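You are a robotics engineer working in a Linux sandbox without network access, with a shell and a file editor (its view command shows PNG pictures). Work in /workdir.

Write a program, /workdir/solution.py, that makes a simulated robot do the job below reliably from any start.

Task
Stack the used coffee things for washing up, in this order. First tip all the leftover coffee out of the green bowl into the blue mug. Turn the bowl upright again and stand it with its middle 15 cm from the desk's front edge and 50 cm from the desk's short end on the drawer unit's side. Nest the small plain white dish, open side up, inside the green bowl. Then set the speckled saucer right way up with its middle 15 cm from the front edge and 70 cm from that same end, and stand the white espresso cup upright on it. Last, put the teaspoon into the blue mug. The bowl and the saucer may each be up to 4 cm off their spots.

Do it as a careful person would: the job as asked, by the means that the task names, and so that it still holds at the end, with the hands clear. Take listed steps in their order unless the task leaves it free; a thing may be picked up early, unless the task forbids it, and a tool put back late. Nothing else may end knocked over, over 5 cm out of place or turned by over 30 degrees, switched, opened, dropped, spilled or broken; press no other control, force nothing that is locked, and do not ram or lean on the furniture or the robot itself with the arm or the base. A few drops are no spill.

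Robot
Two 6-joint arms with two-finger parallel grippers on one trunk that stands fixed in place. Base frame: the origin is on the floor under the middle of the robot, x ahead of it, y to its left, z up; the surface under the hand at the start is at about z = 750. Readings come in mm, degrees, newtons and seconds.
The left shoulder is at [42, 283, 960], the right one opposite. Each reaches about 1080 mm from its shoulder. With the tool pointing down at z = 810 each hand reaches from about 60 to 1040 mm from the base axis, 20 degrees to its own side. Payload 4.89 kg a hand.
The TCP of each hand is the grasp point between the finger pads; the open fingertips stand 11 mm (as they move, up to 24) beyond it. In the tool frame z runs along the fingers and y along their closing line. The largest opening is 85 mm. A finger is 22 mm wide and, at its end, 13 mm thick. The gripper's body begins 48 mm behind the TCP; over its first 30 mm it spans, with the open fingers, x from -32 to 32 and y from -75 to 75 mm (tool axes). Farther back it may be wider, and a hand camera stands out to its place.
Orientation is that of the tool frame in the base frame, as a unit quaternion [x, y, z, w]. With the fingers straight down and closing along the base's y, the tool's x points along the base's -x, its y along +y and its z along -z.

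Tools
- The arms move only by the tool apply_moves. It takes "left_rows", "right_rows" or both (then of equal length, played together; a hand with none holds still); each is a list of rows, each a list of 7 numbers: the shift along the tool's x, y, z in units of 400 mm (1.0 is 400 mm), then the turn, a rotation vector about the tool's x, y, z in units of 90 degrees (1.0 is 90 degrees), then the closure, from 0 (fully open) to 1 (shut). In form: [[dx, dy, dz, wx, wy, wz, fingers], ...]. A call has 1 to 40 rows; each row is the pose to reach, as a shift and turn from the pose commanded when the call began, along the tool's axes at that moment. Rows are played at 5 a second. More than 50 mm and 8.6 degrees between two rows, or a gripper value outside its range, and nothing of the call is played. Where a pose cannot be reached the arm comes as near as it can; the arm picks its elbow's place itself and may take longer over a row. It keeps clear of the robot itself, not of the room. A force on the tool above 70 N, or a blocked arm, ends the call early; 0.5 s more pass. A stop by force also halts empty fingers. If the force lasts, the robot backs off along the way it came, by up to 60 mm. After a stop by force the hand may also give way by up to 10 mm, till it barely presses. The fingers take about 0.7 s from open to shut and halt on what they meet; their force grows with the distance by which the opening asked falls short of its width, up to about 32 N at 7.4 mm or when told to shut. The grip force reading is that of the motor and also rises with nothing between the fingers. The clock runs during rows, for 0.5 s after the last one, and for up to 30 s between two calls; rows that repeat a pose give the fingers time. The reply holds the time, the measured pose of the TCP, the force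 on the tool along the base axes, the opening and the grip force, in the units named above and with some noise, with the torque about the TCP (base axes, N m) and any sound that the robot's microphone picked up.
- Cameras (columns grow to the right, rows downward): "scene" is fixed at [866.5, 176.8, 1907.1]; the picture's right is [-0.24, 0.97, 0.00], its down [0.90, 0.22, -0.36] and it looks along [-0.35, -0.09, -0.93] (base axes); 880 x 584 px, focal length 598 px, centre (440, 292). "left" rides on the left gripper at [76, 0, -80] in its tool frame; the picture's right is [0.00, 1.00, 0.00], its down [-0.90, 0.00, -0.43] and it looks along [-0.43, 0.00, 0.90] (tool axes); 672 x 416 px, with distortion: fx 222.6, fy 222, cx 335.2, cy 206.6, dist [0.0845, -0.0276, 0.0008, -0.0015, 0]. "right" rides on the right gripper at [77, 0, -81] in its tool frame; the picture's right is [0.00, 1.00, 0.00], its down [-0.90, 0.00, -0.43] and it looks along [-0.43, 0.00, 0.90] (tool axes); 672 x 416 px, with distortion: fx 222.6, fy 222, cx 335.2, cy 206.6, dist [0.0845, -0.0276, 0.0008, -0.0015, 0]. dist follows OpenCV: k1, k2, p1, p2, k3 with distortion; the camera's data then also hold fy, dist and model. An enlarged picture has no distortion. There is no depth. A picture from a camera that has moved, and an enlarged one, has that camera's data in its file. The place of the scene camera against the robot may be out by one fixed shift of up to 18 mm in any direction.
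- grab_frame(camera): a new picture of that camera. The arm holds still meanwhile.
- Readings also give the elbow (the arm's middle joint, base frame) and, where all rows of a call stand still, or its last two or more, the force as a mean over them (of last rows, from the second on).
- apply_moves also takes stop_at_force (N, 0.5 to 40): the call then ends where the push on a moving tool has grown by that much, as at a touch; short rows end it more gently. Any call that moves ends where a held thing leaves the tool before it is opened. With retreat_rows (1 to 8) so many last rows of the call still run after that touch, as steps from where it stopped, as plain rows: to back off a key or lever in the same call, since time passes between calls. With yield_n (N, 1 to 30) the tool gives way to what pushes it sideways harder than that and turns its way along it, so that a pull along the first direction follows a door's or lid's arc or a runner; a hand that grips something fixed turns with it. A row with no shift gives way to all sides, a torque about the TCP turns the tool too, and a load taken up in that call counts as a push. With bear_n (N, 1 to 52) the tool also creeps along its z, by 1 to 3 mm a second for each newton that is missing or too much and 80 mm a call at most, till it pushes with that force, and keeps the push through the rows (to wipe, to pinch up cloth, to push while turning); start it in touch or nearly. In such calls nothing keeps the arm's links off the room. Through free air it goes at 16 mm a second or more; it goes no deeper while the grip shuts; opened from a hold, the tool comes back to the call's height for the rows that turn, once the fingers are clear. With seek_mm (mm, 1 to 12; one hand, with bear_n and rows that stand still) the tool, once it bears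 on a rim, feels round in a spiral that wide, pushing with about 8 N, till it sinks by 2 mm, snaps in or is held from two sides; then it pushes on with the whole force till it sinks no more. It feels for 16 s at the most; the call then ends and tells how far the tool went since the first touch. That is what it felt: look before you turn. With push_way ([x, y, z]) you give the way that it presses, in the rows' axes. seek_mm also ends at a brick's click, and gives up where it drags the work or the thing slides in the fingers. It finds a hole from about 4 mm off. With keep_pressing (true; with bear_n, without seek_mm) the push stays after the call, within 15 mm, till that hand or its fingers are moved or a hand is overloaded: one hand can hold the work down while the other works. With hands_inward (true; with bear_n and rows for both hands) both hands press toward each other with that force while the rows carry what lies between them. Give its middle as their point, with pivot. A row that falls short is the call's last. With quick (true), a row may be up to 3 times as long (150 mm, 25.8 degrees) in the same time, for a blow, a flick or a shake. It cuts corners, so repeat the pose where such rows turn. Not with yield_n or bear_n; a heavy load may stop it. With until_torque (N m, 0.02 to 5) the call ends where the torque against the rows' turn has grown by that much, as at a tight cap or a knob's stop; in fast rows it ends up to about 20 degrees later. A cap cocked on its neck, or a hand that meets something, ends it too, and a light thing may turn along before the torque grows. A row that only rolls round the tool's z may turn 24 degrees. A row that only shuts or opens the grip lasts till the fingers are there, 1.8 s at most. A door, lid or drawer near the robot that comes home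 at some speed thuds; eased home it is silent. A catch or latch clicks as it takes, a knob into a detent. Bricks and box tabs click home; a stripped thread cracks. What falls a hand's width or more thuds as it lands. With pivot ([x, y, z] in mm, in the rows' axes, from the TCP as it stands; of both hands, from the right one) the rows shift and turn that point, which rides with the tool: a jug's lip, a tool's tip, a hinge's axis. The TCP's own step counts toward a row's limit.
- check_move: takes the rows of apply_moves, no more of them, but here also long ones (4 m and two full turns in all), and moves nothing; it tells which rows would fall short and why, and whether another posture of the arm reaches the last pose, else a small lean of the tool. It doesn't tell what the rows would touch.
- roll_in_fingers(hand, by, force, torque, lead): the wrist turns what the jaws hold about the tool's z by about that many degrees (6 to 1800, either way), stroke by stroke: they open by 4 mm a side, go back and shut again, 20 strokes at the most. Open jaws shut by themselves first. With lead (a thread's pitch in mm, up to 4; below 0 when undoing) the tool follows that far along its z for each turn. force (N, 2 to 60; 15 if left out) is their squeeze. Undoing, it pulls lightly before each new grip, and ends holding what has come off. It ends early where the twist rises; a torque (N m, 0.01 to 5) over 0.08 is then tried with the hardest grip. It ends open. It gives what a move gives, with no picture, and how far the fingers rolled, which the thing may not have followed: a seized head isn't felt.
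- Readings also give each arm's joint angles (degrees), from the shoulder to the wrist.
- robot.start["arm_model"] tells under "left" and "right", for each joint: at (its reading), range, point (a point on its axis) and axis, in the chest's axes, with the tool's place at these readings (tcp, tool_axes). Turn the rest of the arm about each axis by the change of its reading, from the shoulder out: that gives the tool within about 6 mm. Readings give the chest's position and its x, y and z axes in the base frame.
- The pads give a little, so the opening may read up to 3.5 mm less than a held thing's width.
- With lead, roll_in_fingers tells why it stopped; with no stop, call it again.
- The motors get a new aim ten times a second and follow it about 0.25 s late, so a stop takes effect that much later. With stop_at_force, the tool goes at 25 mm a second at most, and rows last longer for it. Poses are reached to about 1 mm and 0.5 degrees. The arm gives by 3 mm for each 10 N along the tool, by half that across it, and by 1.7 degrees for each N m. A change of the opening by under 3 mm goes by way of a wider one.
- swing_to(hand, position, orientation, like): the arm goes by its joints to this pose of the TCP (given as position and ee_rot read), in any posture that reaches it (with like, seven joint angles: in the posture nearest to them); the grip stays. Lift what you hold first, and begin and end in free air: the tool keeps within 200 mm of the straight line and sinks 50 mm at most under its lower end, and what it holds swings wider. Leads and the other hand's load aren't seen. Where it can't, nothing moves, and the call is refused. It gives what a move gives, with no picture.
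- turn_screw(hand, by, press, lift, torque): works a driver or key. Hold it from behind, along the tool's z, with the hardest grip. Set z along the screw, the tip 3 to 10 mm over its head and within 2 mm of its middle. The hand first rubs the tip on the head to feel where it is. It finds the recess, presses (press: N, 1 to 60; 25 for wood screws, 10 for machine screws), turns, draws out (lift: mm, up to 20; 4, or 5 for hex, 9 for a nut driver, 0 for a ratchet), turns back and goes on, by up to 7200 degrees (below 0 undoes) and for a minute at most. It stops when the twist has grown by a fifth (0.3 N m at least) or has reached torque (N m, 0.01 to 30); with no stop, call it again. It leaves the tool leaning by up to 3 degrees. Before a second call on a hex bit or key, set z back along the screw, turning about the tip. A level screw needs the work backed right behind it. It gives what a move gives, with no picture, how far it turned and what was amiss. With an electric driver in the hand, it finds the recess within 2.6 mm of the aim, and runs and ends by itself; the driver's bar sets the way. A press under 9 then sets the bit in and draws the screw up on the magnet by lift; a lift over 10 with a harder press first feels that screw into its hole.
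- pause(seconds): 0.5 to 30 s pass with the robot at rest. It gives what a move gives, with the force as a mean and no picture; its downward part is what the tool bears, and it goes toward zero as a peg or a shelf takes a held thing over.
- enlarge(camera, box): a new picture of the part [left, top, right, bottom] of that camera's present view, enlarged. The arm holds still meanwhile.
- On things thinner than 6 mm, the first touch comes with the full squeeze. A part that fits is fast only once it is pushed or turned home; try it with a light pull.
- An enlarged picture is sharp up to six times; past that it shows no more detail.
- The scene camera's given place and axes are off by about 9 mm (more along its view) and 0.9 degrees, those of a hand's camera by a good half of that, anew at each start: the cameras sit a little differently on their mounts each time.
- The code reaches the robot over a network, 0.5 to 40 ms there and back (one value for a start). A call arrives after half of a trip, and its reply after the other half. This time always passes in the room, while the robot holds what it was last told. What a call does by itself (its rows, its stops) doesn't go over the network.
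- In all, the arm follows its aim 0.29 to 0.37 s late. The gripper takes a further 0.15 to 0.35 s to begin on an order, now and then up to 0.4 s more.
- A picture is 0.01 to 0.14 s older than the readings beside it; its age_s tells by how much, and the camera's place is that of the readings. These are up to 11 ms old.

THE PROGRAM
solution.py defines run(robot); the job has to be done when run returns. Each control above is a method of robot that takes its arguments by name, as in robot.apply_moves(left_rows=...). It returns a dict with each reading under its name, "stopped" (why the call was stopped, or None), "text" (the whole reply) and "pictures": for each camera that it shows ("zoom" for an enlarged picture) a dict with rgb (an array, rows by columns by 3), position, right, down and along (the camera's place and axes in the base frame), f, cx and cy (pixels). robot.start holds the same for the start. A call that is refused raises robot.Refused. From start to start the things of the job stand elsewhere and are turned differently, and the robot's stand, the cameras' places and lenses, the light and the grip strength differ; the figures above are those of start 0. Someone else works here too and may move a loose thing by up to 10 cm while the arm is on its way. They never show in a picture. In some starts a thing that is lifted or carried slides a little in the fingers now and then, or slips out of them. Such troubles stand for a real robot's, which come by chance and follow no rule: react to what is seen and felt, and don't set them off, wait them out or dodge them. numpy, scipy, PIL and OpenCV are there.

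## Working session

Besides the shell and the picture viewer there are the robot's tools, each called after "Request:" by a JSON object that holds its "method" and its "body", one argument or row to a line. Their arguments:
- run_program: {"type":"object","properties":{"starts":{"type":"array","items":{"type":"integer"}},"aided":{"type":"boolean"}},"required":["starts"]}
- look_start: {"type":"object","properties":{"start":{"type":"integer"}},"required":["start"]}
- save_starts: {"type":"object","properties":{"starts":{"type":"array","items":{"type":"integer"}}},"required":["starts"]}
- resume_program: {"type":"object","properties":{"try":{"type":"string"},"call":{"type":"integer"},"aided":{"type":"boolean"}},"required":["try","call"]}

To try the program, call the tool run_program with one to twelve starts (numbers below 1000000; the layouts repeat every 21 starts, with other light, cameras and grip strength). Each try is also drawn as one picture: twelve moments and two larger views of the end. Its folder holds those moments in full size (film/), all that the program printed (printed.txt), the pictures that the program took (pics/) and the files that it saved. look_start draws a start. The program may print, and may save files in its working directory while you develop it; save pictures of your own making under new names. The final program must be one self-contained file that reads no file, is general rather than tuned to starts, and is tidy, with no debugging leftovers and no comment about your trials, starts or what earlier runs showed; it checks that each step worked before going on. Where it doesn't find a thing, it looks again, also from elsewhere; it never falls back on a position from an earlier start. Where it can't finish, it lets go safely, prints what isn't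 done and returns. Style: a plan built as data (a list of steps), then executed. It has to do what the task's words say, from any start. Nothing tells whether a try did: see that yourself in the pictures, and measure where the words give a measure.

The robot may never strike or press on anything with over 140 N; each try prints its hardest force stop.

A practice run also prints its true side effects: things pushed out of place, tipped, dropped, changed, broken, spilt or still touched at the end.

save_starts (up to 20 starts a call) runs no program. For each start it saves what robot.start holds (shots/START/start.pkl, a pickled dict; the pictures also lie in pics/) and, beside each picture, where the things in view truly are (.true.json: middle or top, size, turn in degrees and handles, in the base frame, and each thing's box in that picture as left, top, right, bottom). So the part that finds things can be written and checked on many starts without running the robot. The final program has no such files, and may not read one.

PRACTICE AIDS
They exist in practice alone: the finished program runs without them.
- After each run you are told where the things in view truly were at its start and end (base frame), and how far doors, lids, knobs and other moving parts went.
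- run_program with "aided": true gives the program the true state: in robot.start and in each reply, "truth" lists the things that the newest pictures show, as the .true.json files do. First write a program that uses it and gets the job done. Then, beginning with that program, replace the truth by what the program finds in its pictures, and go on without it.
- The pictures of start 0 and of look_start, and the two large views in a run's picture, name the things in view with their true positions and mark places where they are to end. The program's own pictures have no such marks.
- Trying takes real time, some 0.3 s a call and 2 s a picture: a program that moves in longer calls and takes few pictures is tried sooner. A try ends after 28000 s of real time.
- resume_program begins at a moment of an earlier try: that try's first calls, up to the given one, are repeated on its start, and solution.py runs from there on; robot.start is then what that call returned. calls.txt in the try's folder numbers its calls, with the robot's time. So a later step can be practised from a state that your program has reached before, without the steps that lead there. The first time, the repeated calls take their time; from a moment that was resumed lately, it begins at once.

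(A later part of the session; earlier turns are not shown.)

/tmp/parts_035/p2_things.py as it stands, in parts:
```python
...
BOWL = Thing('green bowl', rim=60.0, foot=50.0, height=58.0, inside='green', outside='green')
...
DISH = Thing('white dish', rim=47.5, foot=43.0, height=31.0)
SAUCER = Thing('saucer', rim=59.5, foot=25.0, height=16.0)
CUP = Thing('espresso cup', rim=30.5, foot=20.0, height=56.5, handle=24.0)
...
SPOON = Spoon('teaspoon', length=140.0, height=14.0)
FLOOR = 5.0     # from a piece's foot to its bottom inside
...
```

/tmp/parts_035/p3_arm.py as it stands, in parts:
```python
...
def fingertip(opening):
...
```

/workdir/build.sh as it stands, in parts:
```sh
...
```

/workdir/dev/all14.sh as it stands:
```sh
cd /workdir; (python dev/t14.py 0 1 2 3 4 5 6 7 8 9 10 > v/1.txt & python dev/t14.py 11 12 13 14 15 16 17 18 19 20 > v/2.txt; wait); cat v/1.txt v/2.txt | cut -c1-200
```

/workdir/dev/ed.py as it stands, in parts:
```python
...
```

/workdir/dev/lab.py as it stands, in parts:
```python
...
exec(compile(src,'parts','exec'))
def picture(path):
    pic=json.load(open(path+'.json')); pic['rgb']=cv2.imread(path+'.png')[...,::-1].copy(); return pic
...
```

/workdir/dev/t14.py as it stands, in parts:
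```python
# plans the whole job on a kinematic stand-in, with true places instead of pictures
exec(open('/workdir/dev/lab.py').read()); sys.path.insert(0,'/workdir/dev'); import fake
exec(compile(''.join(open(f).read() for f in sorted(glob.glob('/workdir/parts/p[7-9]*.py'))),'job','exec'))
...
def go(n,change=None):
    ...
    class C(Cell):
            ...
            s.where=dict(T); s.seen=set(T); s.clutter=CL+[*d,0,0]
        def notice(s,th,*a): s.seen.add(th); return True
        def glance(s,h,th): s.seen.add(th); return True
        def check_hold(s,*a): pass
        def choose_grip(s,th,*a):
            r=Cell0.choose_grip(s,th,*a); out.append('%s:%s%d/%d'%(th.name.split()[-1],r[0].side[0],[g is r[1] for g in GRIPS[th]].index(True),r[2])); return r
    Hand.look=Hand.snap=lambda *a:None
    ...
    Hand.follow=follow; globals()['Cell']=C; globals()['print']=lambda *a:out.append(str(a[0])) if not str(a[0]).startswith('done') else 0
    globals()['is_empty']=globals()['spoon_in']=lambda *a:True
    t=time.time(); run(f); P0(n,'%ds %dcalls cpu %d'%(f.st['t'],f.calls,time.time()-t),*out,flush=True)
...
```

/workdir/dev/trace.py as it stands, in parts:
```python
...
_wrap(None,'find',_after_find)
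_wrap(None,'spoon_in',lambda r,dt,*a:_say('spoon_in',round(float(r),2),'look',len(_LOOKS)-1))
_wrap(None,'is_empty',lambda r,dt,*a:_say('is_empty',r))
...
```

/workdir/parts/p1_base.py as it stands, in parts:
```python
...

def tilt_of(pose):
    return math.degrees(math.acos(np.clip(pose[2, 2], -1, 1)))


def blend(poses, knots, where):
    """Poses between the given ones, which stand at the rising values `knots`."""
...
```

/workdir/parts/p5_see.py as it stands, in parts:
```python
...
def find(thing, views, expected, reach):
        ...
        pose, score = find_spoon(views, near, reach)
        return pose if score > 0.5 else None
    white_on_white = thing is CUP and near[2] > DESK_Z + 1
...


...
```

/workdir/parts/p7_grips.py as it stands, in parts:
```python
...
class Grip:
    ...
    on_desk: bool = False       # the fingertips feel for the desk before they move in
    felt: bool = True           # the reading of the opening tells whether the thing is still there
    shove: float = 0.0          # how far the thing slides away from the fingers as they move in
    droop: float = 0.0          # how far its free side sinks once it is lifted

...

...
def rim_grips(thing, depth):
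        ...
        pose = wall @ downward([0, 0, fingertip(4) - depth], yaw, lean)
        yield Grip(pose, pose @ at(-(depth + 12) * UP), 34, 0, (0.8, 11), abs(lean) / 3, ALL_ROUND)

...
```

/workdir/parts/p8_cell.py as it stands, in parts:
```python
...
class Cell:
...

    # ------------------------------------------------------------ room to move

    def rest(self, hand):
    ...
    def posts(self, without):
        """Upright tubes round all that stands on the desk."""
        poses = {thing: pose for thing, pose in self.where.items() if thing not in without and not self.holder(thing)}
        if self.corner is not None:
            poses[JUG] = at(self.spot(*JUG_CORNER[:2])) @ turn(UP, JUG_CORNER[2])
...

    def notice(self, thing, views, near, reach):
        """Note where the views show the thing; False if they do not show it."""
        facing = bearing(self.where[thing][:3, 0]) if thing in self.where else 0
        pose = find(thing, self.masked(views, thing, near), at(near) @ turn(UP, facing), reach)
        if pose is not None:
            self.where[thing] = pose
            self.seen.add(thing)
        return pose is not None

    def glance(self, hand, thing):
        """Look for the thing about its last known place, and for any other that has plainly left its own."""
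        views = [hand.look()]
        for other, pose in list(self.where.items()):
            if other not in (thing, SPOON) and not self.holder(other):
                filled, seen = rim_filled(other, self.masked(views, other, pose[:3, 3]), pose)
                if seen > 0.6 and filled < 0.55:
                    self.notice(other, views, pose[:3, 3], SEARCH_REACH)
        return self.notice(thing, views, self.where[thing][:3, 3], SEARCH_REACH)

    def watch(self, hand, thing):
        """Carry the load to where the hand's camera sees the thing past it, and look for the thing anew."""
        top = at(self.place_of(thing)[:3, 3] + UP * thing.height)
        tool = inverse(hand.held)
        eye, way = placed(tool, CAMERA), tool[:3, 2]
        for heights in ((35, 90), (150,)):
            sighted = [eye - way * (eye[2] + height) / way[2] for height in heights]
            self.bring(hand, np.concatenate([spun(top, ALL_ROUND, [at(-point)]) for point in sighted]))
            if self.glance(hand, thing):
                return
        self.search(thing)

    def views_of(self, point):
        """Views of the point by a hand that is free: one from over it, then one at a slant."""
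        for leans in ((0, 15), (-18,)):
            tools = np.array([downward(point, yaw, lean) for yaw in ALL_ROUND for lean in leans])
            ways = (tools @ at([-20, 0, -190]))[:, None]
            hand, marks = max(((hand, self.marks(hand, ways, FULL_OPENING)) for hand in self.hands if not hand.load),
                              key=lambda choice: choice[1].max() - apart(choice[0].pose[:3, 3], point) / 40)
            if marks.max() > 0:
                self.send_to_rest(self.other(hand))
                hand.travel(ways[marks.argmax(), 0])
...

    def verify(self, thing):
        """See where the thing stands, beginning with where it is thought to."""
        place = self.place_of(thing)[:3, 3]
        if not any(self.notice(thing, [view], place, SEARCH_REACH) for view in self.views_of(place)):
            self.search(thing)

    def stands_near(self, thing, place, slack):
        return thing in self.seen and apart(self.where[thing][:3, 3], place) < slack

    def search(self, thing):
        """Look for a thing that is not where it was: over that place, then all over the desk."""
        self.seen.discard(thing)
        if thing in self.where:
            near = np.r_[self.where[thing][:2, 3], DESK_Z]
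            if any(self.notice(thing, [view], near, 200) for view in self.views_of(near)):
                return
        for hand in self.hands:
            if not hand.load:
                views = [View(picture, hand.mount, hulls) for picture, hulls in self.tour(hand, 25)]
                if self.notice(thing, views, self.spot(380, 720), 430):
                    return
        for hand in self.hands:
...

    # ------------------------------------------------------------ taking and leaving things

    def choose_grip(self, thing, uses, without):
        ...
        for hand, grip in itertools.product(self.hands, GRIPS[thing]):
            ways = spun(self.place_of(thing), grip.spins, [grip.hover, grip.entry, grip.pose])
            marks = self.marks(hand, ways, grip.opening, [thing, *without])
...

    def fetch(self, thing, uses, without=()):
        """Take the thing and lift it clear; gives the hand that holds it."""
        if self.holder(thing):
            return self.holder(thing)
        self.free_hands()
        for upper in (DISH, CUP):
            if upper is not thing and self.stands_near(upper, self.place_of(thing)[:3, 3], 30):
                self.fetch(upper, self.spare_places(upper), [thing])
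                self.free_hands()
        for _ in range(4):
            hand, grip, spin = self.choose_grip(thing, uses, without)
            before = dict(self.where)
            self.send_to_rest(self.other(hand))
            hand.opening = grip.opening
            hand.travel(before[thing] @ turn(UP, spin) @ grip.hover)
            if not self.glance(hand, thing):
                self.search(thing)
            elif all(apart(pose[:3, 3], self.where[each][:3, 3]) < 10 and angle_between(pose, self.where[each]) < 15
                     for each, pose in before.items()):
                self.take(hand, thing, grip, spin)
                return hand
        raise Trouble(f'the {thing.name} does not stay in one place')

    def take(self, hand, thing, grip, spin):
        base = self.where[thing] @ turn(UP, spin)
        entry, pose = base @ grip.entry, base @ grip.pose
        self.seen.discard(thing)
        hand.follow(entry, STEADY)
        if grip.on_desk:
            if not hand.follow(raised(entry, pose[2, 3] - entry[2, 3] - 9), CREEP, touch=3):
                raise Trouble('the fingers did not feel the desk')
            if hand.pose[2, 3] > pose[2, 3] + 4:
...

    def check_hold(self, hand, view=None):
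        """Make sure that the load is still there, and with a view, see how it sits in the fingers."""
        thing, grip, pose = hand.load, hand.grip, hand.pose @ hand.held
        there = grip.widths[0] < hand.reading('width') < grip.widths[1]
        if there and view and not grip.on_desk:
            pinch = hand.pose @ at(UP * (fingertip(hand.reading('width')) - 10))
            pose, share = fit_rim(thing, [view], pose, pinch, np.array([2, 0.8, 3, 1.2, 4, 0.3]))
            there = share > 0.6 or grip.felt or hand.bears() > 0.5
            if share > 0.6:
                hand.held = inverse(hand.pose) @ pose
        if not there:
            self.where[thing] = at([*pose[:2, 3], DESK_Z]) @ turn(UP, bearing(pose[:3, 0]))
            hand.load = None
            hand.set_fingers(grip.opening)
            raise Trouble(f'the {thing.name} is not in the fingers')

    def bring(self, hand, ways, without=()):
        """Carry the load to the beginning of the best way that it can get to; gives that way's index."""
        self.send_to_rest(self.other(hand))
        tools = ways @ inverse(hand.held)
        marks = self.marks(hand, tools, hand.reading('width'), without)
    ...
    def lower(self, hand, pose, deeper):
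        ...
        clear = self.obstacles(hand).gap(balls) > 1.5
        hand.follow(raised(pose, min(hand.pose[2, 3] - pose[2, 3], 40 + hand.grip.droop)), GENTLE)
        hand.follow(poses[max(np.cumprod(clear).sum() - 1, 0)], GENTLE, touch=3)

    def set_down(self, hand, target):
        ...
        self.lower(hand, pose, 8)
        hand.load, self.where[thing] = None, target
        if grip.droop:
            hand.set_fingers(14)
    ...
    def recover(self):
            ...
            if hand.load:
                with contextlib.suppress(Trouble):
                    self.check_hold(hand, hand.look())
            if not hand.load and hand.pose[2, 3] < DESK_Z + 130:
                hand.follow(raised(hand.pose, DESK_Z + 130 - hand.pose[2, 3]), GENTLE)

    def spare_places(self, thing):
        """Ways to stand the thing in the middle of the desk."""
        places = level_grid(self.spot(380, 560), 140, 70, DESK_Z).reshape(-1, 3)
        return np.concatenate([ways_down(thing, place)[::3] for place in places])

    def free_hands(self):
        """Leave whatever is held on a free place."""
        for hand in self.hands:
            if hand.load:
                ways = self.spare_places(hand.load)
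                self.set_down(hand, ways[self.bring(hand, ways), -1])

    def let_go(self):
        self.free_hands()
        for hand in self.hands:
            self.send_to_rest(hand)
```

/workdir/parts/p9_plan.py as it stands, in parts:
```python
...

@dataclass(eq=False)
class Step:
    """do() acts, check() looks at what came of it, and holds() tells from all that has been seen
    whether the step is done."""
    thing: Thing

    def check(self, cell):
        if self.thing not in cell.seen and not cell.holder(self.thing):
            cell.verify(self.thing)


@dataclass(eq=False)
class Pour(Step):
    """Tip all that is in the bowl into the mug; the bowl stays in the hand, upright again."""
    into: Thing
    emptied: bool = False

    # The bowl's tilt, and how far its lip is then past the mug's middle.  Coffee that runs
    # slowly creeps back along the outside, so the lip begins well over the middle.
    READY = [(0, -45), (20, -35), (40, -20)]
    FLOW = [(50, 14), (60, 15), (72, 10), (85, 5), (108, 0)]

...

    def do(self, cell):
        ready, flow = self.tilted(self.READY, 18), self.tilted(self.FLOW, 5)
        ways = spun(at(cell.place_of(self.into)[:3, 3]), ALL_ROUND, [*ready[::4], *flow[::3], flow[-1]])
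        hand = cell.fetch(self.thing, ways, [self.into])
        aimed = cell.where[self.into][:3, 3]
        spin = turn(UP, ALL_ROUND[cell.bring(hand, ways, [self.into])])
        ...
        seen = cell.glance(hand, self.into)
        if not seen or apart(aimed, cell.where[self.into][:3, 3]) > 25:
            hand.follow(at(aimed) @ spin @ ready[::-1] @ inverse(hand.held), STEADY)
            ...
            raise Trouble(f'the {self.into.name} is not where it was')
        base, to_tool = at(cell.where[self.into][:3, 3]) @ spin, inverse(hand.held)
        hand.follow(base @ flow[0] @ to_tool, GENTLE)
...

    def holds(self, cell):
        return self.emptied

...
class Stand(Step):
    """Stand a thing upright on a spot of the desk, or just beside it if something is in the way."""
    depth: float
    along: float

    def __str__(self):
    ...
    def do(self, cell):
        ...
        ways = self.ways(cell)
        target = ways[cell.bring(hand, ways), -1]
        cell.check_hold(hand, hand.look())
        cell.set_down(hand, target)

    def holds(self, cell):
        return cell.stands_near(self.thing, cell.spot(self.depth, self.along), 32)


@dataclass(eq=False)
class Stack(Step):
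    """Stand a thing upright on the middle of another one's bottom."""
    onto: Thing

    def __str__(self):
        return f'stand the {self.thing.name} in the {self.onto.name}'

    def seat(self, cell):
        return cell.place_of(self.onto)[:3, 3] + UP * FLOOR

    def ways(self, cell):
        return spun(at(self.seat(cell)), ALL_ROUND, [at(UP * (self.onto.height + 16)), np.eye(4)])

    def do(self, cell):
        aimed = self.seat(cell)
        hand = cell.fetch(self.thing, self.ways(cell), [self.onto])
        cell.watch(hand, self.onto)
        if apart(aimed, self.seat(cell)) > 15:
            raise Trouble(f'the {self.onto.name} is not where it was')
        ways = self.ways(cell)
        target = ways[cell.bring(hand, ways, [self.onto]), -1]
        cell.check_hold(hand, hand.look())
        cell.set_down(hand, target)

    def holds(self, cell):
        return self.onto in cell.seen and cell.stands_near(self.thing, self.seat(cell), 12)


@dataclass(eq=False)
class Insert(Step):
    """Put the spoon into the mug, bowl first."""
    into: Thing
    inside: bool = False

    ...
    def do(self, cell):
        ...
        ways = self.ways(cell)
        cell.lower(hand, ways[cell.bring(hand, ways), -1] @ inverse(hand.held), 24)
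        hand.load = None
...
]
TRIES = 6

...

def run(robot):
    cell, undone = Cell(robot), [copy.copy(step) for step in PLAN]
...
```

View /workdir/v/a.png

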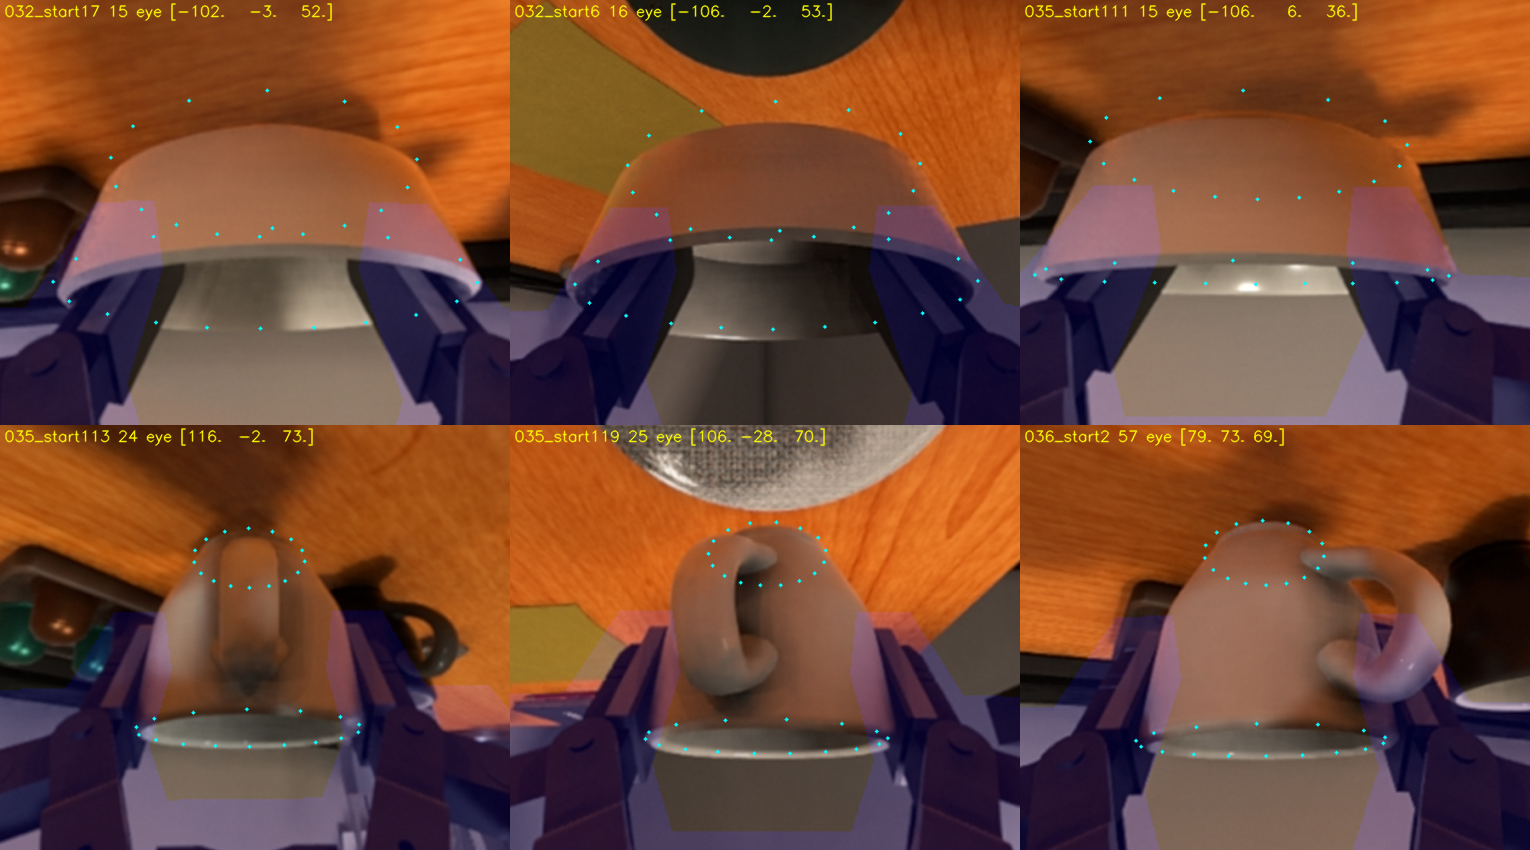

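```bash
cd /workdir && cp -r parts /tmp/parts_036 && python - <<'E'
exec(open('/workdir/dev/ed.py').read())
between(P1,'def tilt_of(','def blend(','')
sub(P5,'''        return pose if score > 0.5 else None''','''        return pose if score > (0.48 if len(views) > 1 else 0.62) else None''')
sub(P7,'''    felt: bool = True           # the reading of the opening tells whether the thing is still there
''','''    felt: bool = True           # the reading of the opening tells whether the thing is still there
    in_view: bool = False       # the hand's camera is sure to see the thing's rim
''')
sub(P7,"34, 0, (0.8, 11), abs(lean) / 3, ALL_ROUND)","34, 0, (0.8, 11), abs(lean) / 3, ALL_ROUND, in_view=True)")

sub(P8,'''    # ------------------------------------------------------------ room to move
''','''    def rider(self, base):
        """What is thought to stand in the base, if anything."""
        upper = {BOWL: DISH, SAUCER: CUP}.get(base)
        stacked = {upper, base} <= self.where.keys() and apart(self.place_of(upper), self.place_of(base)) < 30
        return upper if stacked and not self.holder(upper) else None

    def place_of(self, thing):
        return self.where[thing][:3, 3]

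    def stands_near(self, thing, place, slack):
        return thing in self.seen and apart(self.place_of(thing), place) < slack

    def note(self, thing, pose):
        """Note the thing's pose.  If it has moved, what stood in it is taken to have gone along."""
        rider = self.rider(thing)
        if rider and apart(self.place_of(thing), pose[:3, 3]) > 10:
            self.where[rider] = at(pose[:3, 3] - self.place_of(thing)) @ self.where[rider]
            self.seen.discard(rider)
        self.where[thing] = pose

    # ------------------------------------------------------------ room to move
''')
sub(P8,'''        poses = {thing: pose for thing, pose in self.where.items() if thing not in without and not self.holder(thing)}
''','''        away = [*without, self.left.load, self.right.load]
        away += [self.rider(thing) for thing in away]
        poses = {thing: pose for thing, pose in self.where.items() if thing not in away}
''')
between(P8,'    def notice(','    def views_of(','''    def notice(self, thing, views, near, reach):
        """Note where the views show the thing on the desk; False if they do not."""
        facing = bearing(self.where[thing][:3, 0]) if thing in self.where else 0
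        pose = find(thing, self.masked(views, thing, near), at(near) @ turn(UP, facing), reach)
        if pose is None or pose[0, 3] < self.corner[0]:
            return False
        self.note(thing, pose)
        self.seen.add(thing)
        return True

    def glance(self, hand, thing):
        """Look for the thing about its last known place, and for any other that has plainly left its own."""
        views = [hand.look()]
        for other in list(self.where):
            if other not in (thing, SPOON) and not self.holder(other):
                filled, seen = rim_filled(other, self.masked(views, other, self.place_of(other)), self.where[other])
                if seen > 0.6 and filled < 0.55:
                    self.notice(other, views, self.place_of(other), SEARCH_REACH)
        return self.notice(thing, views, self.place_of(thing), SEARCH_REACH)

    def watch(self, hand, thing):
        """Carry the load to where the hand's camera sees the thing past it, and look for the thing anew."""
        top = at(self.place_of(thing) + UP * thing.height)
        tool = inverse(hand.held)
        eye, way = placed(tool, CAMERA), tool[:3, 2]
        for heights in ((35, 90), (150,)):
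            sighted = [eye - way * (eye[2] + height) / way[2] for height in heights]
            self.bring(hand, np.concatenate([spun(top, ALL_ROUND, [at(-point)]) for point in sighted]))
            if self.glance(hand, thing):
                return
        self.seen.discard(thing)
        raise Trouble(f'the {thing.name} is not to be seen past the {hand.load.name}')

    def check_place(self, thing, view):
        """A last look from close by: make sure, as far as it shows, that the thing has stayed where it was."""
        aimed = self.where[thing]
        views = self.masked([view], thing, aimed[:3, 3])
        pose, (filled, seen) = find(thing, views, aimed, SEARCH_REACH), rim_filled(thing, views, aimed)
        if (seen > 0.15 and filled < 0.6) if pose is None else apart(pose[:3, 3], aimed[:3, 3]) > 9:
            raise Trouble(f'the {thing.name} is not where it was')

''')
between(P8,'    def verify(','    # ------------------------------------------------------------ taking','''    def verify(self, thing):
        """See where the thing stands: first where it is thought to, then round that place, then anywhere."""
        self.seen.discard(thing)
        self.free_hands()
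        if thing in self.where:
            place = self.place_of(thing)
            for view in self.views_of(place):
                if (self.notice(thing, [view], place, SEARCH_REACH)
                        or self.notice(thing, [view], np.r_[place[:2], DESK_Z], 220)):
                    return
        for hand in self.hands:
            views = [View(picture, hand.mount, hulls) for picture, hulls in self.tour(hand, 25)]
            if self.notice(thing, views, self.spot(380, 720), 430):
                return
        for hand in self.hands:
            self.send_to_rest(hand)
        overview = View(self.call('grab_frame', camera='scene')['pictures']['scene'])
        if not self.notice(thing, [overview], self.spot(380, 720), 430):
            raise Trouble(f'the {thing.name} is nowhere to be seen')

''')
sub(P8,"for hand in self.hands if not hand.load),\n                              key","for hand in self.hands),\n                              key")
sub(P8,'"""Views of the point by a hand that is free: one from over it, then one at a slant."""','"""Two views of the point from different slants, by the hand that gets there best."""')
sub(P8,"ways = spun(self.place_of(thing), grip.spins,","ways = spun(self.where[thing], grip.spins,")
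between(P8,'    def fetch(','        if grip.on_desk:','''    def fetch(self, thing, uses, without=()):
        """Take the thing and lift it clear; gives the hand that holds it."""
        if self.holder(thing):
            return self.holder(thing)
        self.free_hands()
        if self.rider(thing) is CUP:
            self.fetch(CUP, self.spare_places(CUP), [thing])
            self.free_hands()
        for _ in range(4):
            hand, grip, spin = self.choose_grip(thing, uses, without)
            before = dict(self.where)
            self.send_to_rest(self.other(hand))
            hand.opening = grip.opening
            hand.travel(before[thing] @ turn(UP, spin) @ grip.hover)
            if not self.glance(hand, thing):
                self.verify(thing)
            elif all(apart(pose[:3, 3], self.place_of(each)) < 10 and angle_between(pose, self.where[each]) < 15
                     for each, pose in before.items()):
                self.take(hand, thing, grip, spin)
                return hand
        raise Trouble(f'the {thing.name} does not stay in one place')

    def take(self, hand, thing, grip, spin):
        base = self.where[thing] @ turn(UP, spin)
        entry, pose = base @ grip.entry, base @ grip.pose
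        self.seen.discard(thing)
        if hand.follow(entry, GENTLE, touch=5):
            raise Trouble(f'the hand met something over the {thing.name}')
        if thing is not SPOON:
            self.check_place(thing, hand.look())
''')
between(P8,'    def check_hold(','    def bring(','''    def check_hold(self, hand, view=None):
        """Make sure that the load is still there, and with a view, see how it sits in the fingers."""
        thing, grip, pose = hand.load, hand.grip, hand.pose @ hand.held
        there = grip.widths[0] < hand.reading('width') < grip.widths[1]
        if there and view and not grip.on_desk:
            pinch = hand.pose @ at(UP * (fingertip(hand.reading('width')) - 10))
            fitted, share = fit_rim(thing, [view], pose, pinch, np.array([2, 0.8, 3, 1.2, 4, 0.3]))
            if share > 0.6:
                hand.held = inverse(hand.pose) @ fitted
            elif grip.in_view:
                raise AwkwardGrip(f'the {thing.name} sits askew in the fingers')
            else:
                there = grip.felt or hand.bears() > 0.5
        if not there:
            self.note(thing, at([*pose[:2, 3], DESK_Z]) @ turn(UP, bearing(pose[:3, 0])))
            hand.load = None
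            hand.set_fingers(grip.opening)
            raise Trouble(f'the {thing.name} is not in the fingers')

''')
sub(P8,'''        hand.follow(raised(pose, min(hand.pose[2, 3] - pose[2, 3], 40 + hand.grip.droop)), GENTLE)
        hand.follow(poses[max(np.cumprod(clear).sum() - 1, 0)], GENTLE, touch=3)
''','''        over = raised(pose, hand.pose[2, 3] - pose[2, 3])
        hand.follow(over, GENTLE)
        touched = hand.follow(poses[max(np.cumprod(clear).sum() - 1, 0)], GENTLE, touch=3)
        if touched and hand.pose[2, 3] > pose[2, 3] + 15 + hand.grip.droop:
            hand.follow(over, GENTLE)
            raise Trouble(f'the {hand.load.name} met something on its way down')
''')
sub(P8,"        hand.load, self.where[thing] = None, target\n","        self.note(thing, target)\n        hand.load = None\n")
sub(P8,"level_grid(self.spot(380, 560), 140, 70, DESK_Z)","level_grid(self.spot(400, 650), 70, 35, DESK_Z)")

between(P9,'@dataclass(eq=False)\nclass Step:','    emptied: bool','''@dataclass(eq=False)
class Step:
    """do() acts, and holds() tells from all that has been seen whether the step is done."""
    thing: Thing
    into: Thing = None

    def advance(self, cell):
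        """Look for a thing that has not been seen since it was touched; with all in sight, act."""
        for thing in filter(None, (self.into, self.thing)):
            if thing not in cell.seen and not cell.holder(thing):
                return self.look_for(cell, thing)
        return self.do(cell)

    def look_for(self, cell, thing):
        cell.verify(thing)


@dataclass(eq=False)
class Pour(Step):
    """Tip all that is in the bowl into the mug; the bowl stays in the hand, upright again."""
''')
sub(P9,"at(cell.place_of(self.into)[:3, 3])","at(cell.place_of(self.into))")
sub(P9,"aimed = cell.where[self.into][:3, 3]","aimed = cell.place_of(self.into)")
sub(P9,"apart(aimed, cell.where[self.into][:3, 3])","apart(aimed, cell.place_of(self.into))")
sub(P9,"at(cell.where[self.into][:3, 3]) @ spin","at(cell.place_of(self.into)) @ spin")
sub(P9,"    depth: float\n    along: float\n","    depth: float = 0.0\n    along: float = 0.0\n")
between(P9,'class Stack(Step):','@dataclass(eq=False)\nclass Insert','''class Stack(Step):
    """Stand a thing upright on the middle of another one's bottom."""

    def __str__(self):
        return f'stand the {self.thing.name} in the {self.into.name}'

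    def ways(self, cell):
        seat = at(cell.place_of(self.into) + UP * FLOOR)
        return spun(seat, ALL_ROUND, [at(UP * (self.into.height + 16)), np.eye(4)])

    def do(self, cell):
        aimed = cell.place_of(self.into)
        hand = cell.fetch(self.thing, self.ways(cell), [self.into])
        cell.watch(hand, self.into)
        if apart(aimed, cell.place_of(self.into)) > 15:
            raise Trouble(f'the {self.into.name} is not where it was')
        ways = self.ways(cell)
        target = ways[cell.bring(hand, ways, [self.into]), -1]
        view = hand.look()
        cell.check_hold(hand, view)
        cell.check_place(self.into, view)
        cell.set_down(hand, target)

    def holds(self, cell):
        return self.into in cell.seen and cell.stands_near(self.thing, cell.place_of(self.into), 12)


''')
sub(P9,'''bowl first."""
    into: Thing
''','''bowl first."""
''')
between(P9,"        cell.lower(hand, ways[cell.bring","    def holds(self, cell):\n        return self.inside",'''        target = ways[cell.bring(hand, ways), -1]
        cell.check_place(self.into, hand.look())
        cell.lower(hand, target @ inverse(hand.held), 24)
        cell.note(self.thing, at(cell.place_of(self.into)))
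        hand.load = None
        hand.set_fingers(hand.grip.opening)
        hand.follow([hand.pose @ at(-25 * UP), raised(hand.pose @ at(-50 * UP), 50)], GENTLE)

    def look_for(self, cell, thing):
        mug = cell.place_of(self.into) if thing is self.thing else None
        if mug is not None and (thing not in cell.where or apart(cell.place_of(thing), mug) < 120):
            self.inside = any(cell.notice(self.into, [view], mug, SEARCH_REACH)
                              and shows_spoon(self.into, view, cell.where[self.into])
                              for view in cell.views_of(mug + UP * 60))
        if not self.inside:
            cell.verify(thing)

''')
between(P9,"    def do(self, cell):\n        for thing in self.things:","    def holds(self, cell):\n        return self.looked",'''    def advance(self, cell):
        for thing in self.things:
            cell.verify(thing)
        self.looked = True

''')
sub(P9,"onto=","into=")
sub(P9,"TRIES = 6","PASSES = 14     # looks and tries that one step may take")
between(P9,"        with contextlib.suppress(Trouble):\n            cell.recover()","def run(",'''        with contextlib.suppress(Trouble):
            cell.recover()
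        if isinstance(trouble, AwkwardGrip) and action != cell.free_hands:
            attempt(cell, 'put the load aside', cell.free_hands)
        return False


def execute(cell, plan):
    """Always take up the first step that does not hold.  Gives the steps that are left undone."""
    passes = Counter()
    while True:
        undone = [step for step in plan if not step.holds(cell)]
        if not undone or passes[undone[0]] == PASSES:
            return undone
        step = undone[0]
        passes[step] += 1
        attempt(cell, step, step.advance, cell)
        if step.holds(cell):
            print(f'done: {step}')


''')
sub('dev/trace.py',"_wrap(None,'spoon_in',lambda r,dt,*a:_say('spoon_in',round(float(r),2),'look',len(_LOOKS)-1))","""_wrap(None,'shows_spoon',lambda r,dt,*a:_say('spoon_in',r,'look',len(_LOOKS)-1))
def tilt_of(pose): return math.degrees(math.acos(np.clip(pose[2, 2], -1, 1)))
_wrap(Cell,'lower',lambda r,dt,c,h,p,d:_say('lowered',h.load.name,round(h.pose[2,3]-p[2,3],1)))
_cp=Cell.check_place
def _check_place(c,th,view):
    a=c.where[th]; _say('place',th.name,'look',len(_LOOKS)-1,'filled/seen',_r(rim_filled(th,c.masked([view],th,a[:3,3]),a),2)); _cp(c,th,view)
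Cell.check_place=_check_place""")
sub('dev/lab.py',"def picture(path):","def tilt_of(pose): return math.degrees(math.acos(np.clip(pose[2, 2], -1, 1)))\ndef picture(path):")
sub('dev/t14.py',"globals()['spoon_in']","globals()['shows_spoon']")
sub('dev/t14.py',"        def check_hold(s,*a): pass\n","        def check_hold(s,*a): pass\n        def check_place(s,*a): pass\n")
E
grep -n "place_of(.*)\[" parts/*; ./build.sh trace && sh dev/all14.sh
```

```text
0 209s 91calls cpu 12 bowl:r0/165 dish:l2/0 saucer:l1/195 cup:r4/-15 teaspoon:r0/0
1 215s 92calls cpu 66 bowl:r3/60 dish:l1/150 saucer:l0/285 cup:r3/180 teaspoon:r19/0
2 209s 90calls cpu 6 bowl:r3/120 dish:l3/135 saucer:l0/285 cup:r3/225 teaspoon:r18/0
3 208s 91calls cpu 8 bowl:r3/45 dish:l1/150 saucer:l0/285 cup:r3/180 teaspoon:l0/0
4 209s 91calls cpu 7 bowl:r0/345 dish:l2/345 saucer:l0/285 cup:r3/180 teaspoon:r24/0
5 210s 91calls cpu 7 bowl:r0/75 dish:l1/150 saucer:l0/285 cup:r3/180 teaspoon:r19/0
6 216s 92calls cpu 11 bowl:r3/330 dish:l6/15 saucer:l0/285 cup:r3/180 teaspoon:r1/0
7 216s 91calls cpu 7 bowl:r0/75 dish:l2/0 saucer:l1/195 cup:r3/15 teaspoon:l13/0
8 218s 92calls cpu 8 bowl:r3/330 dish:l2/0 saucer:l1/195 cup:r3/180 teaspoon:l15/0
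9 208s 91calls cpu 10 bowl:r0/345 dish:l2/345 saucer:l0/285 cup:r3/135 teaspoon:l13/0
10 209s 91calls cpu 7 bowl:r0/345 dish:l2/345 saucer:l1/195 cup:r3/180 teaspoon:r1/0
11 210s 90calls cpu 10 bowl:r3/330 dish:l3/135 saucer:l0/285 cup:r3/180 teaspoon:r0/0
12 209s 91calls cpu 8 bowl:r3/60 dish:l2/345 saucer:l0/285 cup:r3/180 teaspoon:l0/0
13 199s 88calls cpu 7 bowl:r0/270 dish:r3/135 saucer:r1/195 cup:r4/0 teaspoon:r18/0
14 211s 91calls cpu 8 bowl:r3/330 dish:l2/345 saucer:l0/285 cup:r3/180 teaspoon:l19/0
15 209s 91calls cpu 7 bowl:r3/330 dish:l2/0 saucer:l1/195 cup:r3/180 teaspoon:l0/0
16 199s 88calls cpu 7 bowl:r3/30 dish:r3/135 saucer:r1/195 cup:r4/0 teaspoon:r19/0
17 219s 91calls cpu 70 bowl:r3/315 dish:l3/15 saucer:l0/285 cup:r4/210 teaspoon:r0/0
18 210s 92calls cpu 9 bowl:r3/45 dish:l6/90 saucer:l0/285 cup:r3/180 teaspoon:r1/0
19 213s 91calls cpu 8 bowl:r0/30 dish:l3/135 saucer:l0/285 cup:r3/180 teaspoon:r18/0
20 203s 90calls cpu 10 bowl:r0/345 dish:l2/345 saucer:l0/285 cup:r3/180 teaspoon:r1/0
```

```bash
cd /workdir && ./build.sh trace x4
```

```text
(no output)
```

Request:
{"method": "run_program", "body": {
  "starts": [2,12,5],
  "aided": true
}}

```text
start 2: the program ran to its end; ended at 594 s after 313 calls; force stops 0; side effects: cup tipped; picture: runs/037_start2/film.png
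truly, at the start (base frame, mm): slop bowl middle [699.0, -46.0, 779.0], turned 100.0 degrees; mug middle [477.0, -385.0, 797.0], turned -129.0 degrees; side desk top top [600.0, 50.0, 750.0], turned -90.0 degrees; sugar dish middle [935.0, 160.0, 765.0], turned -90.0 degrees; saucer middle [845.0, -125.0, 758.0], turned -90.0 degrees; espresso cup middle [968.0, -202.0, 778.0], turned 168.0 degrees; teaspoon middle [930.0, -7.0, 757.0], turned -172.0 degrees; tuner power button middle [697.0, -302.0, 770.0], slid to -0.0 (shut 0.0, open 2.0); chromatic tuner middle [715.0, -270.0, 758.0], turned -96.0 degrees; pick middle [809.0, -296.0, 750.0], turned -36.0 degrees; pick middle [796.0, -254.0, 750.0], turned 147.0 degrees; pick middle [701.0, -165.0, 751.0], turned 112.0 degrees; bass c piano key middle [840.0, -529.0, 777.0], slid to -0.0 (shut 0.0, open 6.0); bass d piano key middle [840.0, -549.0, 777.0], slid to -0.0 (shut 0.0, open 6.0); bass c sharp piano key middle [860.0, -538.0, 781.0], slid to -0.0 (shut 0.0, open 6.0); pick middle [735.0, -142.0, 751.0], turned 9.0 degrees
truly, at the end (base frame, mm): slop bowl middle [550.0, 163.0, 779.0], turned 37.0 degrees; mug middle [477.0, -385.0, 797.0], turned -128.0 degrees; side desk top top [600.0, 50.0, 750.0], turned -90.0 degrees; sugar dish middle [544.0, 162.0, 769.0], turned -60.0 degrees; saucer middle [594.0, -83.0, 758.0], turned 172.0 degrees; espresso cup middle [479.0, -140.0, 772.0], turned -36.0 degrees; teaspoon middle [478.0, -387.0, 819.0], turned 63.0 degrees; a tuning key middle [519.0, -699.0, 773.0], turned to -0.0 degrees (shut 0.0, open 540.0); e tuning key middle [508.0, -751.0, 773.0], turned to -0.0 degrees (shut 0.0, open 540.0)
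truly, parts that move: tuner power button slides from 0 (shut) to 2 (open) mm: -0 at the start, -0 to -0 on the way, -0 at the end; bass c piano key slides from 0 (shut) to 6 (open) mm: -0 at the start, -0 to -0 on the way, -0 at the end; bass d piano key slides from 0 (shut) to 6 (open) mm: -0 at the start, -0 to -0 on the way, -0 at the end; bass c sharp piano key slides from 0 (shut) to 6 (open) mm: -0 at the start, -0 to -0 on the way, -0 at the end; bass e piano key slides from 0 (shut) to 6 (open) mm: -0 at the start, -0 to -0 on the way, -0 at the end; top drawer unit drawer slides from 0 (shut) to 455 (open) mm: 0 at the start, 0 to 0 on the way, 0 at the end; desk lamp switch slides from 0 (shut) to 2 (open) mm: -0 at the start, -0 to -0 on the way, -0 at the end; a tuning key turns from 0 (shut) to 540 (open) degrees: -0 at the start, -0 to -0 on the way, -0 at the end
tip the coffee out of the green bowl into the blue mug: forced
done: tip the coffee out of the green bowl into the blue mug
done: stand the green bowl 15 cm from the front edge and 50 cm from the end
done: stand the white dish in the green bowl
stand the saucer 15 cm from the front edge and 70 cm from the end: forced
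done: stand the saucer 15 cm from the front edge and 70 cm from the end
stand the espresso cup in the saucer: forced
done: stand the espresso cup in the saucer
put the teaspoon into the blue mug: forced
done: put the teaspoon into the blue mug
done: look over the stacks once more
SHIFT
done: stand the green bowl 15 cm from the front edge and 44 cm from the end
done: stand the white dish in the green bowl
stand the saucer 20 cm from the front edge and 68 cm from the end: the espresso cup does not stay in one place
stand the saucer 20 cm from the front edge and 68 cm from the end: the espresso cup is not in the fingers
stand the saucer 20 cm from the front edge and 68 cm from the end: there is no room to take the espresso cup
done: stand the saucer 20 cm from the front edge and 68 cm from the end
stand the espresso cup in the saucer: there is no room to take the espresso cup
stand the espresso cup in the saucer: there is no room to take the espresso cup
stand the espresso cup in the saucer: there is no room to take the espresso cup
stand the espresso cup in the saucer: there is no room to take the espresso cup
stand the espresso cup in the saucer: there is no room to take the espresso cup
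stand the espresso cup in the saucer: there is no room to take the espresso cup
stand the espresso cup in the saucer: there is no room to take the espresso cup
stand the espresso cup in the saucer: there is no room to take the espresso cup
stand the espresso cup in the saucer: there is no room to take the espresso cup
stand the espresso cup in the saucer: there is no room to take the espresso cup
stand the espresso cup in the saucer: there is no room to take the espresso cup
stand the espresso cup in the saucer: there is no room to take the espresso cup
stand the espresso cup in the saucer: there is no room to take the espresso cup
stand the espresso cup in the saucer: there is no room to take the espresso cup
NOT DONE: stand the espresso cup in the saucer
NOT DONE: look over the stacks once more

start 12: the program ran to its end; ended at 556 s after 316 calls; force stops 0; side effects: none; picture: runs/037_start12/film.png
truly, at the start (base frame, mm): slop bowl middle [653.0, 30.0, 779.0], turned 179.0 degrees; mug middle [420.0, -272.0, 797.0], turned 165.0 degrees; side desk top top [550.0, 100.0, 750.0], turned -90.0 degrees; sugar dish middle [885.0, 210.0, 765.0], turned -90.0 degrees; saucer middle [795.0, -75.0, 758.0], turned -90.0 degrees; espresso cup middle [910.0, -150.0, 778.0], turned -130.0 degrees; teaspoon middle [883.0, 83.0, 757.0], turned -24.0 degrees; tuner power button middle [647.0, -252.0, 770.0], slid to -0.0 (shut 0.0, open 2.0); chromatic tuner middle [665.0, -220.0, 758.0], turned -96.0 degrees; bass c piano key middle [790.0, -479.0, 777.0], slid to -0.0 (shut 0.0, open 6.0); pick middle [759.0, -246.0, 750.0], turned -36.0 degrees; pick middle [746.0, -204.0, 750.0], turned 147.0 degrees; bass d piano key middle [790.0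, -499.0, 777.0], slid to -0.0 (shut 0.0, open 6.0); bass c sharp piano key middle [810.0, -488.0, 781.0], slid to -0.0 (shut 0.0, open 6.0); bass e piano key middle [791.0, -520.0, 777.0], slid to -0.0 (shut 0.0, open 6.0); bass d sharp piano key middle [811.0, -510.0, 781.0], slid to -0.0 (shut 0.0, open 6.0)
truly, at the end (base frame, mm): slop bowl middle [498.0, 211.0, 779.0], turned 90.0 degrees; mug middle [420.0, -272.0, 797.0], turned 165.0 degrees; side desk top top [550.0, 100.0, 750.0], turned -90.0 degrees; sugar dish middle [496.0, 205.0, 769.0], turned -61.0 degrees; saucer middle [550.0, -25.0, 758.0], turned 103.0 degrees; espresso cup middle [547.0, -33.0, 783.0], turned -116.0 degrees; teaspoon middle [422.0, -287.0, 819.0], turned 31.0 degrees; a tuning key middle [469.0, -649.0, 773.0], turned to -0.0 degrees (shut 0.0, open 540.0); e tuning key middle [458.0, -701.0, 773.0], turned to -0.0 degrees (shut 0.0, open 540.0); d tuning key middle [556.0, -638.0, 773.0], turned to 0.0 degrees (shut 0.0, open 540.0); g tuning key middle [569.0, -693.0, 773.0], turned to 0.0 degrees (shut 0.0, open 540.0)
truly, parts that move: tuner power button slides from 0 (shut) to 2 (open) mm: -0 at the start, -0 to -0 on the way, -0 at the end; bass c piano key slides from 0 (shut) to 6 (open) mm: -0 at the start, -0 to -0 on the way, -0 at the end; bass d piano key slides from 0 (shut) to 6 (open) mm: -0 at the start, -0 to -0 on the way, -0 at the end; bass c sharp piano key slides from 0 (shut) to 6 (open) mm: -0 at the start, -0 to -0 on the way, -0 at the end; bass e piano key slides from 0 (shut) to 6 (open) mm: -0 at the start, -0 to -0 on the way, -0 at the end; bass d sharp piano key slides from 0 (shut) to 6 (open) mm: -0 at the start, -0 to -0 on the way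, -0 at the end; g tuning key turns from 0 (shut) to 540 (open) degrees: 0 at the start, 0 to 0 on the way, 0 at the end; top drawer unit drawer slides from 0 (shut) to 455 (open) mm: 0 at the start, 0 to 0 on the way, 0 at the end
tip the coffee out of the green bowl into the blue mug: forced
done: tip the coffee out of the green bowl into the blue mug
stand the green bowl 15 cm from the front edge and 50 cm from the end: stopped in row 16 (right hand): the held thing left the tool; the commanded pose is now the measured one
done: stand the green bowl 15 cm from the front edge and 50 cm from the end
done: stand the white dish in the green bowl
stand the saucer 15 cm from the front edge and 70 cm from the end: forced
done: stand the saucer 15 cm from the front edge and 70 cm from the end
stand the espresso cup in the saucer: forced
stand the espresso cup in the saucer: the espresso cup is not where it was
done: stand the espresso cup in the saucer
put the teaspoon into the blue mug: forced
done: put the teaspoon into the blue mug
done: look over the stacks once more
SHIFT
done: stand the green bowl 15 cm from the front edge and 44 cm from the end
done: stand the white dish in the green bowl
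done: stand the saucer 20 cm from the front edge and 68 cm from the end
done: stand the espresso cup in the saucer
done: look over the stacks once more

start 5: the program ran to its end; ended at 558 s after 310 calls; force stops 0; side effects: none; picture: runs/037_start5/film.png
truly, at the start (base frame, mm): slop bowl middle [670.0, 5.0, 779.0], turned -90.0 degrees; mug middle [565.0, -358.0, 797.0], turned -90.0 degrees; side desk top top [550.0, 50.0, 750.0], turned -90.0 degrees; sugar dish middle [885.0, 161.0, 765.0], turned -90.0 degrees; saucer middle [795.0, -125.0, 758.0], turned -90.0 degrees; espresso cup middle [910.0, -200.0, 778.0], turned -130.0 degrees; teaspoon middle [871.0, 21.0, 757.0], turned -160.0 degrees; cleaning cloth middle [728.0, 193.0, 751.0]
truly, at the end (base frame, mm): slop bowl middle [500.0, 159.0, 779.0], turned -60.0 degrees; mug middle [565.0, -358.0, 797.0], turned -90.0 degrees; side desk top top [550.0, 50.0, 750.0], turned -90.0 degrees; sugar dish middle [503.0, 154.0, 769.0], turned -43.0 degrees; saucer middle [551.0, -81.0, 758.0], turned -19.0 degrees; espresso cup middle [549.0, -93.0, 783.0], turned -109.0 degrees; teaspoon middle [576.0, -352.0, 818.0], turned 134.0 degrees; a tuning key middle [469.0, -699.0, 773.0], turned to -0.0 degrees (shut 0.0, open 540.0); e tuning key middle [458.0, -751.0, 773.0], turned to -0.0 degrees (shut 0.0, open 540.0); d tuning key middle [556.0, -688.0, 773.0], turned to 0.0 degrees (shut 0.0, open 540.0)
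truly, parts that move: tuner power button slides from 0 (shut) to 2 (open) mm: -0 at the start, -0 to -0 on the way, -0 at the end; a tuning key turns from 0 (shut) to 540 (open) degrees: -0 at the start, -0 to -0 on the way, -0 at the end; e tuning key turns from 0 (shut) to 540 (open) degrees: -0 at the start, -0 to -0 on the way, -0 at the end; d tuning key turns from 0 (shut) to 540 (open) degrees: 0 at the start, 0 to 0 on the way, 0 at the end; bass c piano key slides from 0 (shut) to 6 (open) mm: -0 at the start, -0 to -0 on the way, -0 at the end; bass d piano key slides from 0 (shut) to 6 (open) mm: -0 at the start, -0 to -0 on the way, -0 at the end; bass c sharp piano key slides from 0 (shut) to 6 (open) mm: -0 at the start, -0 to -0 on the way, -0 at the end; desk lamp switch slides from 0 (shut) to 2 (open) mm: -0 at the start, -0 to -0 on the way, -0 at the end
tip the coffee out of the green bowl into the blue mug: forced
done: tip the coffee out of the green bowl into the blue mug
done: stand the green bowl 15 cm from the front edge and 50 cm from the end
done: stand the white dish in the green bowl
stand the saucer 15 cm from the front edge and 70 cm from the end: forced
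put the load aside: the saucer is not in the fingers
done: stand the saucer 15 cm from the front edge and 70 cm from the end
stand the espresso cup in the saucer: forced
done: stand the espresso cup in the saucer
put the teaspoon into the blue mug: forced
done: put the teaspoon into the blue mug
done: look over the stacks once more
SHIFT
done: stand the green bowl 15 cm from the front edge and 44 cm from the end
done: stand the white dish in the green bowl
done: stand the saucer 20 cm from the front edge and 68 cm from the end
stand the espresso cup in the saucer: stopped in row 8 (right hand): the held thing left the tool; the commanded pose is now the measured one
done: stand the espresso cup in the saucer
done: look over the stacks once more
```

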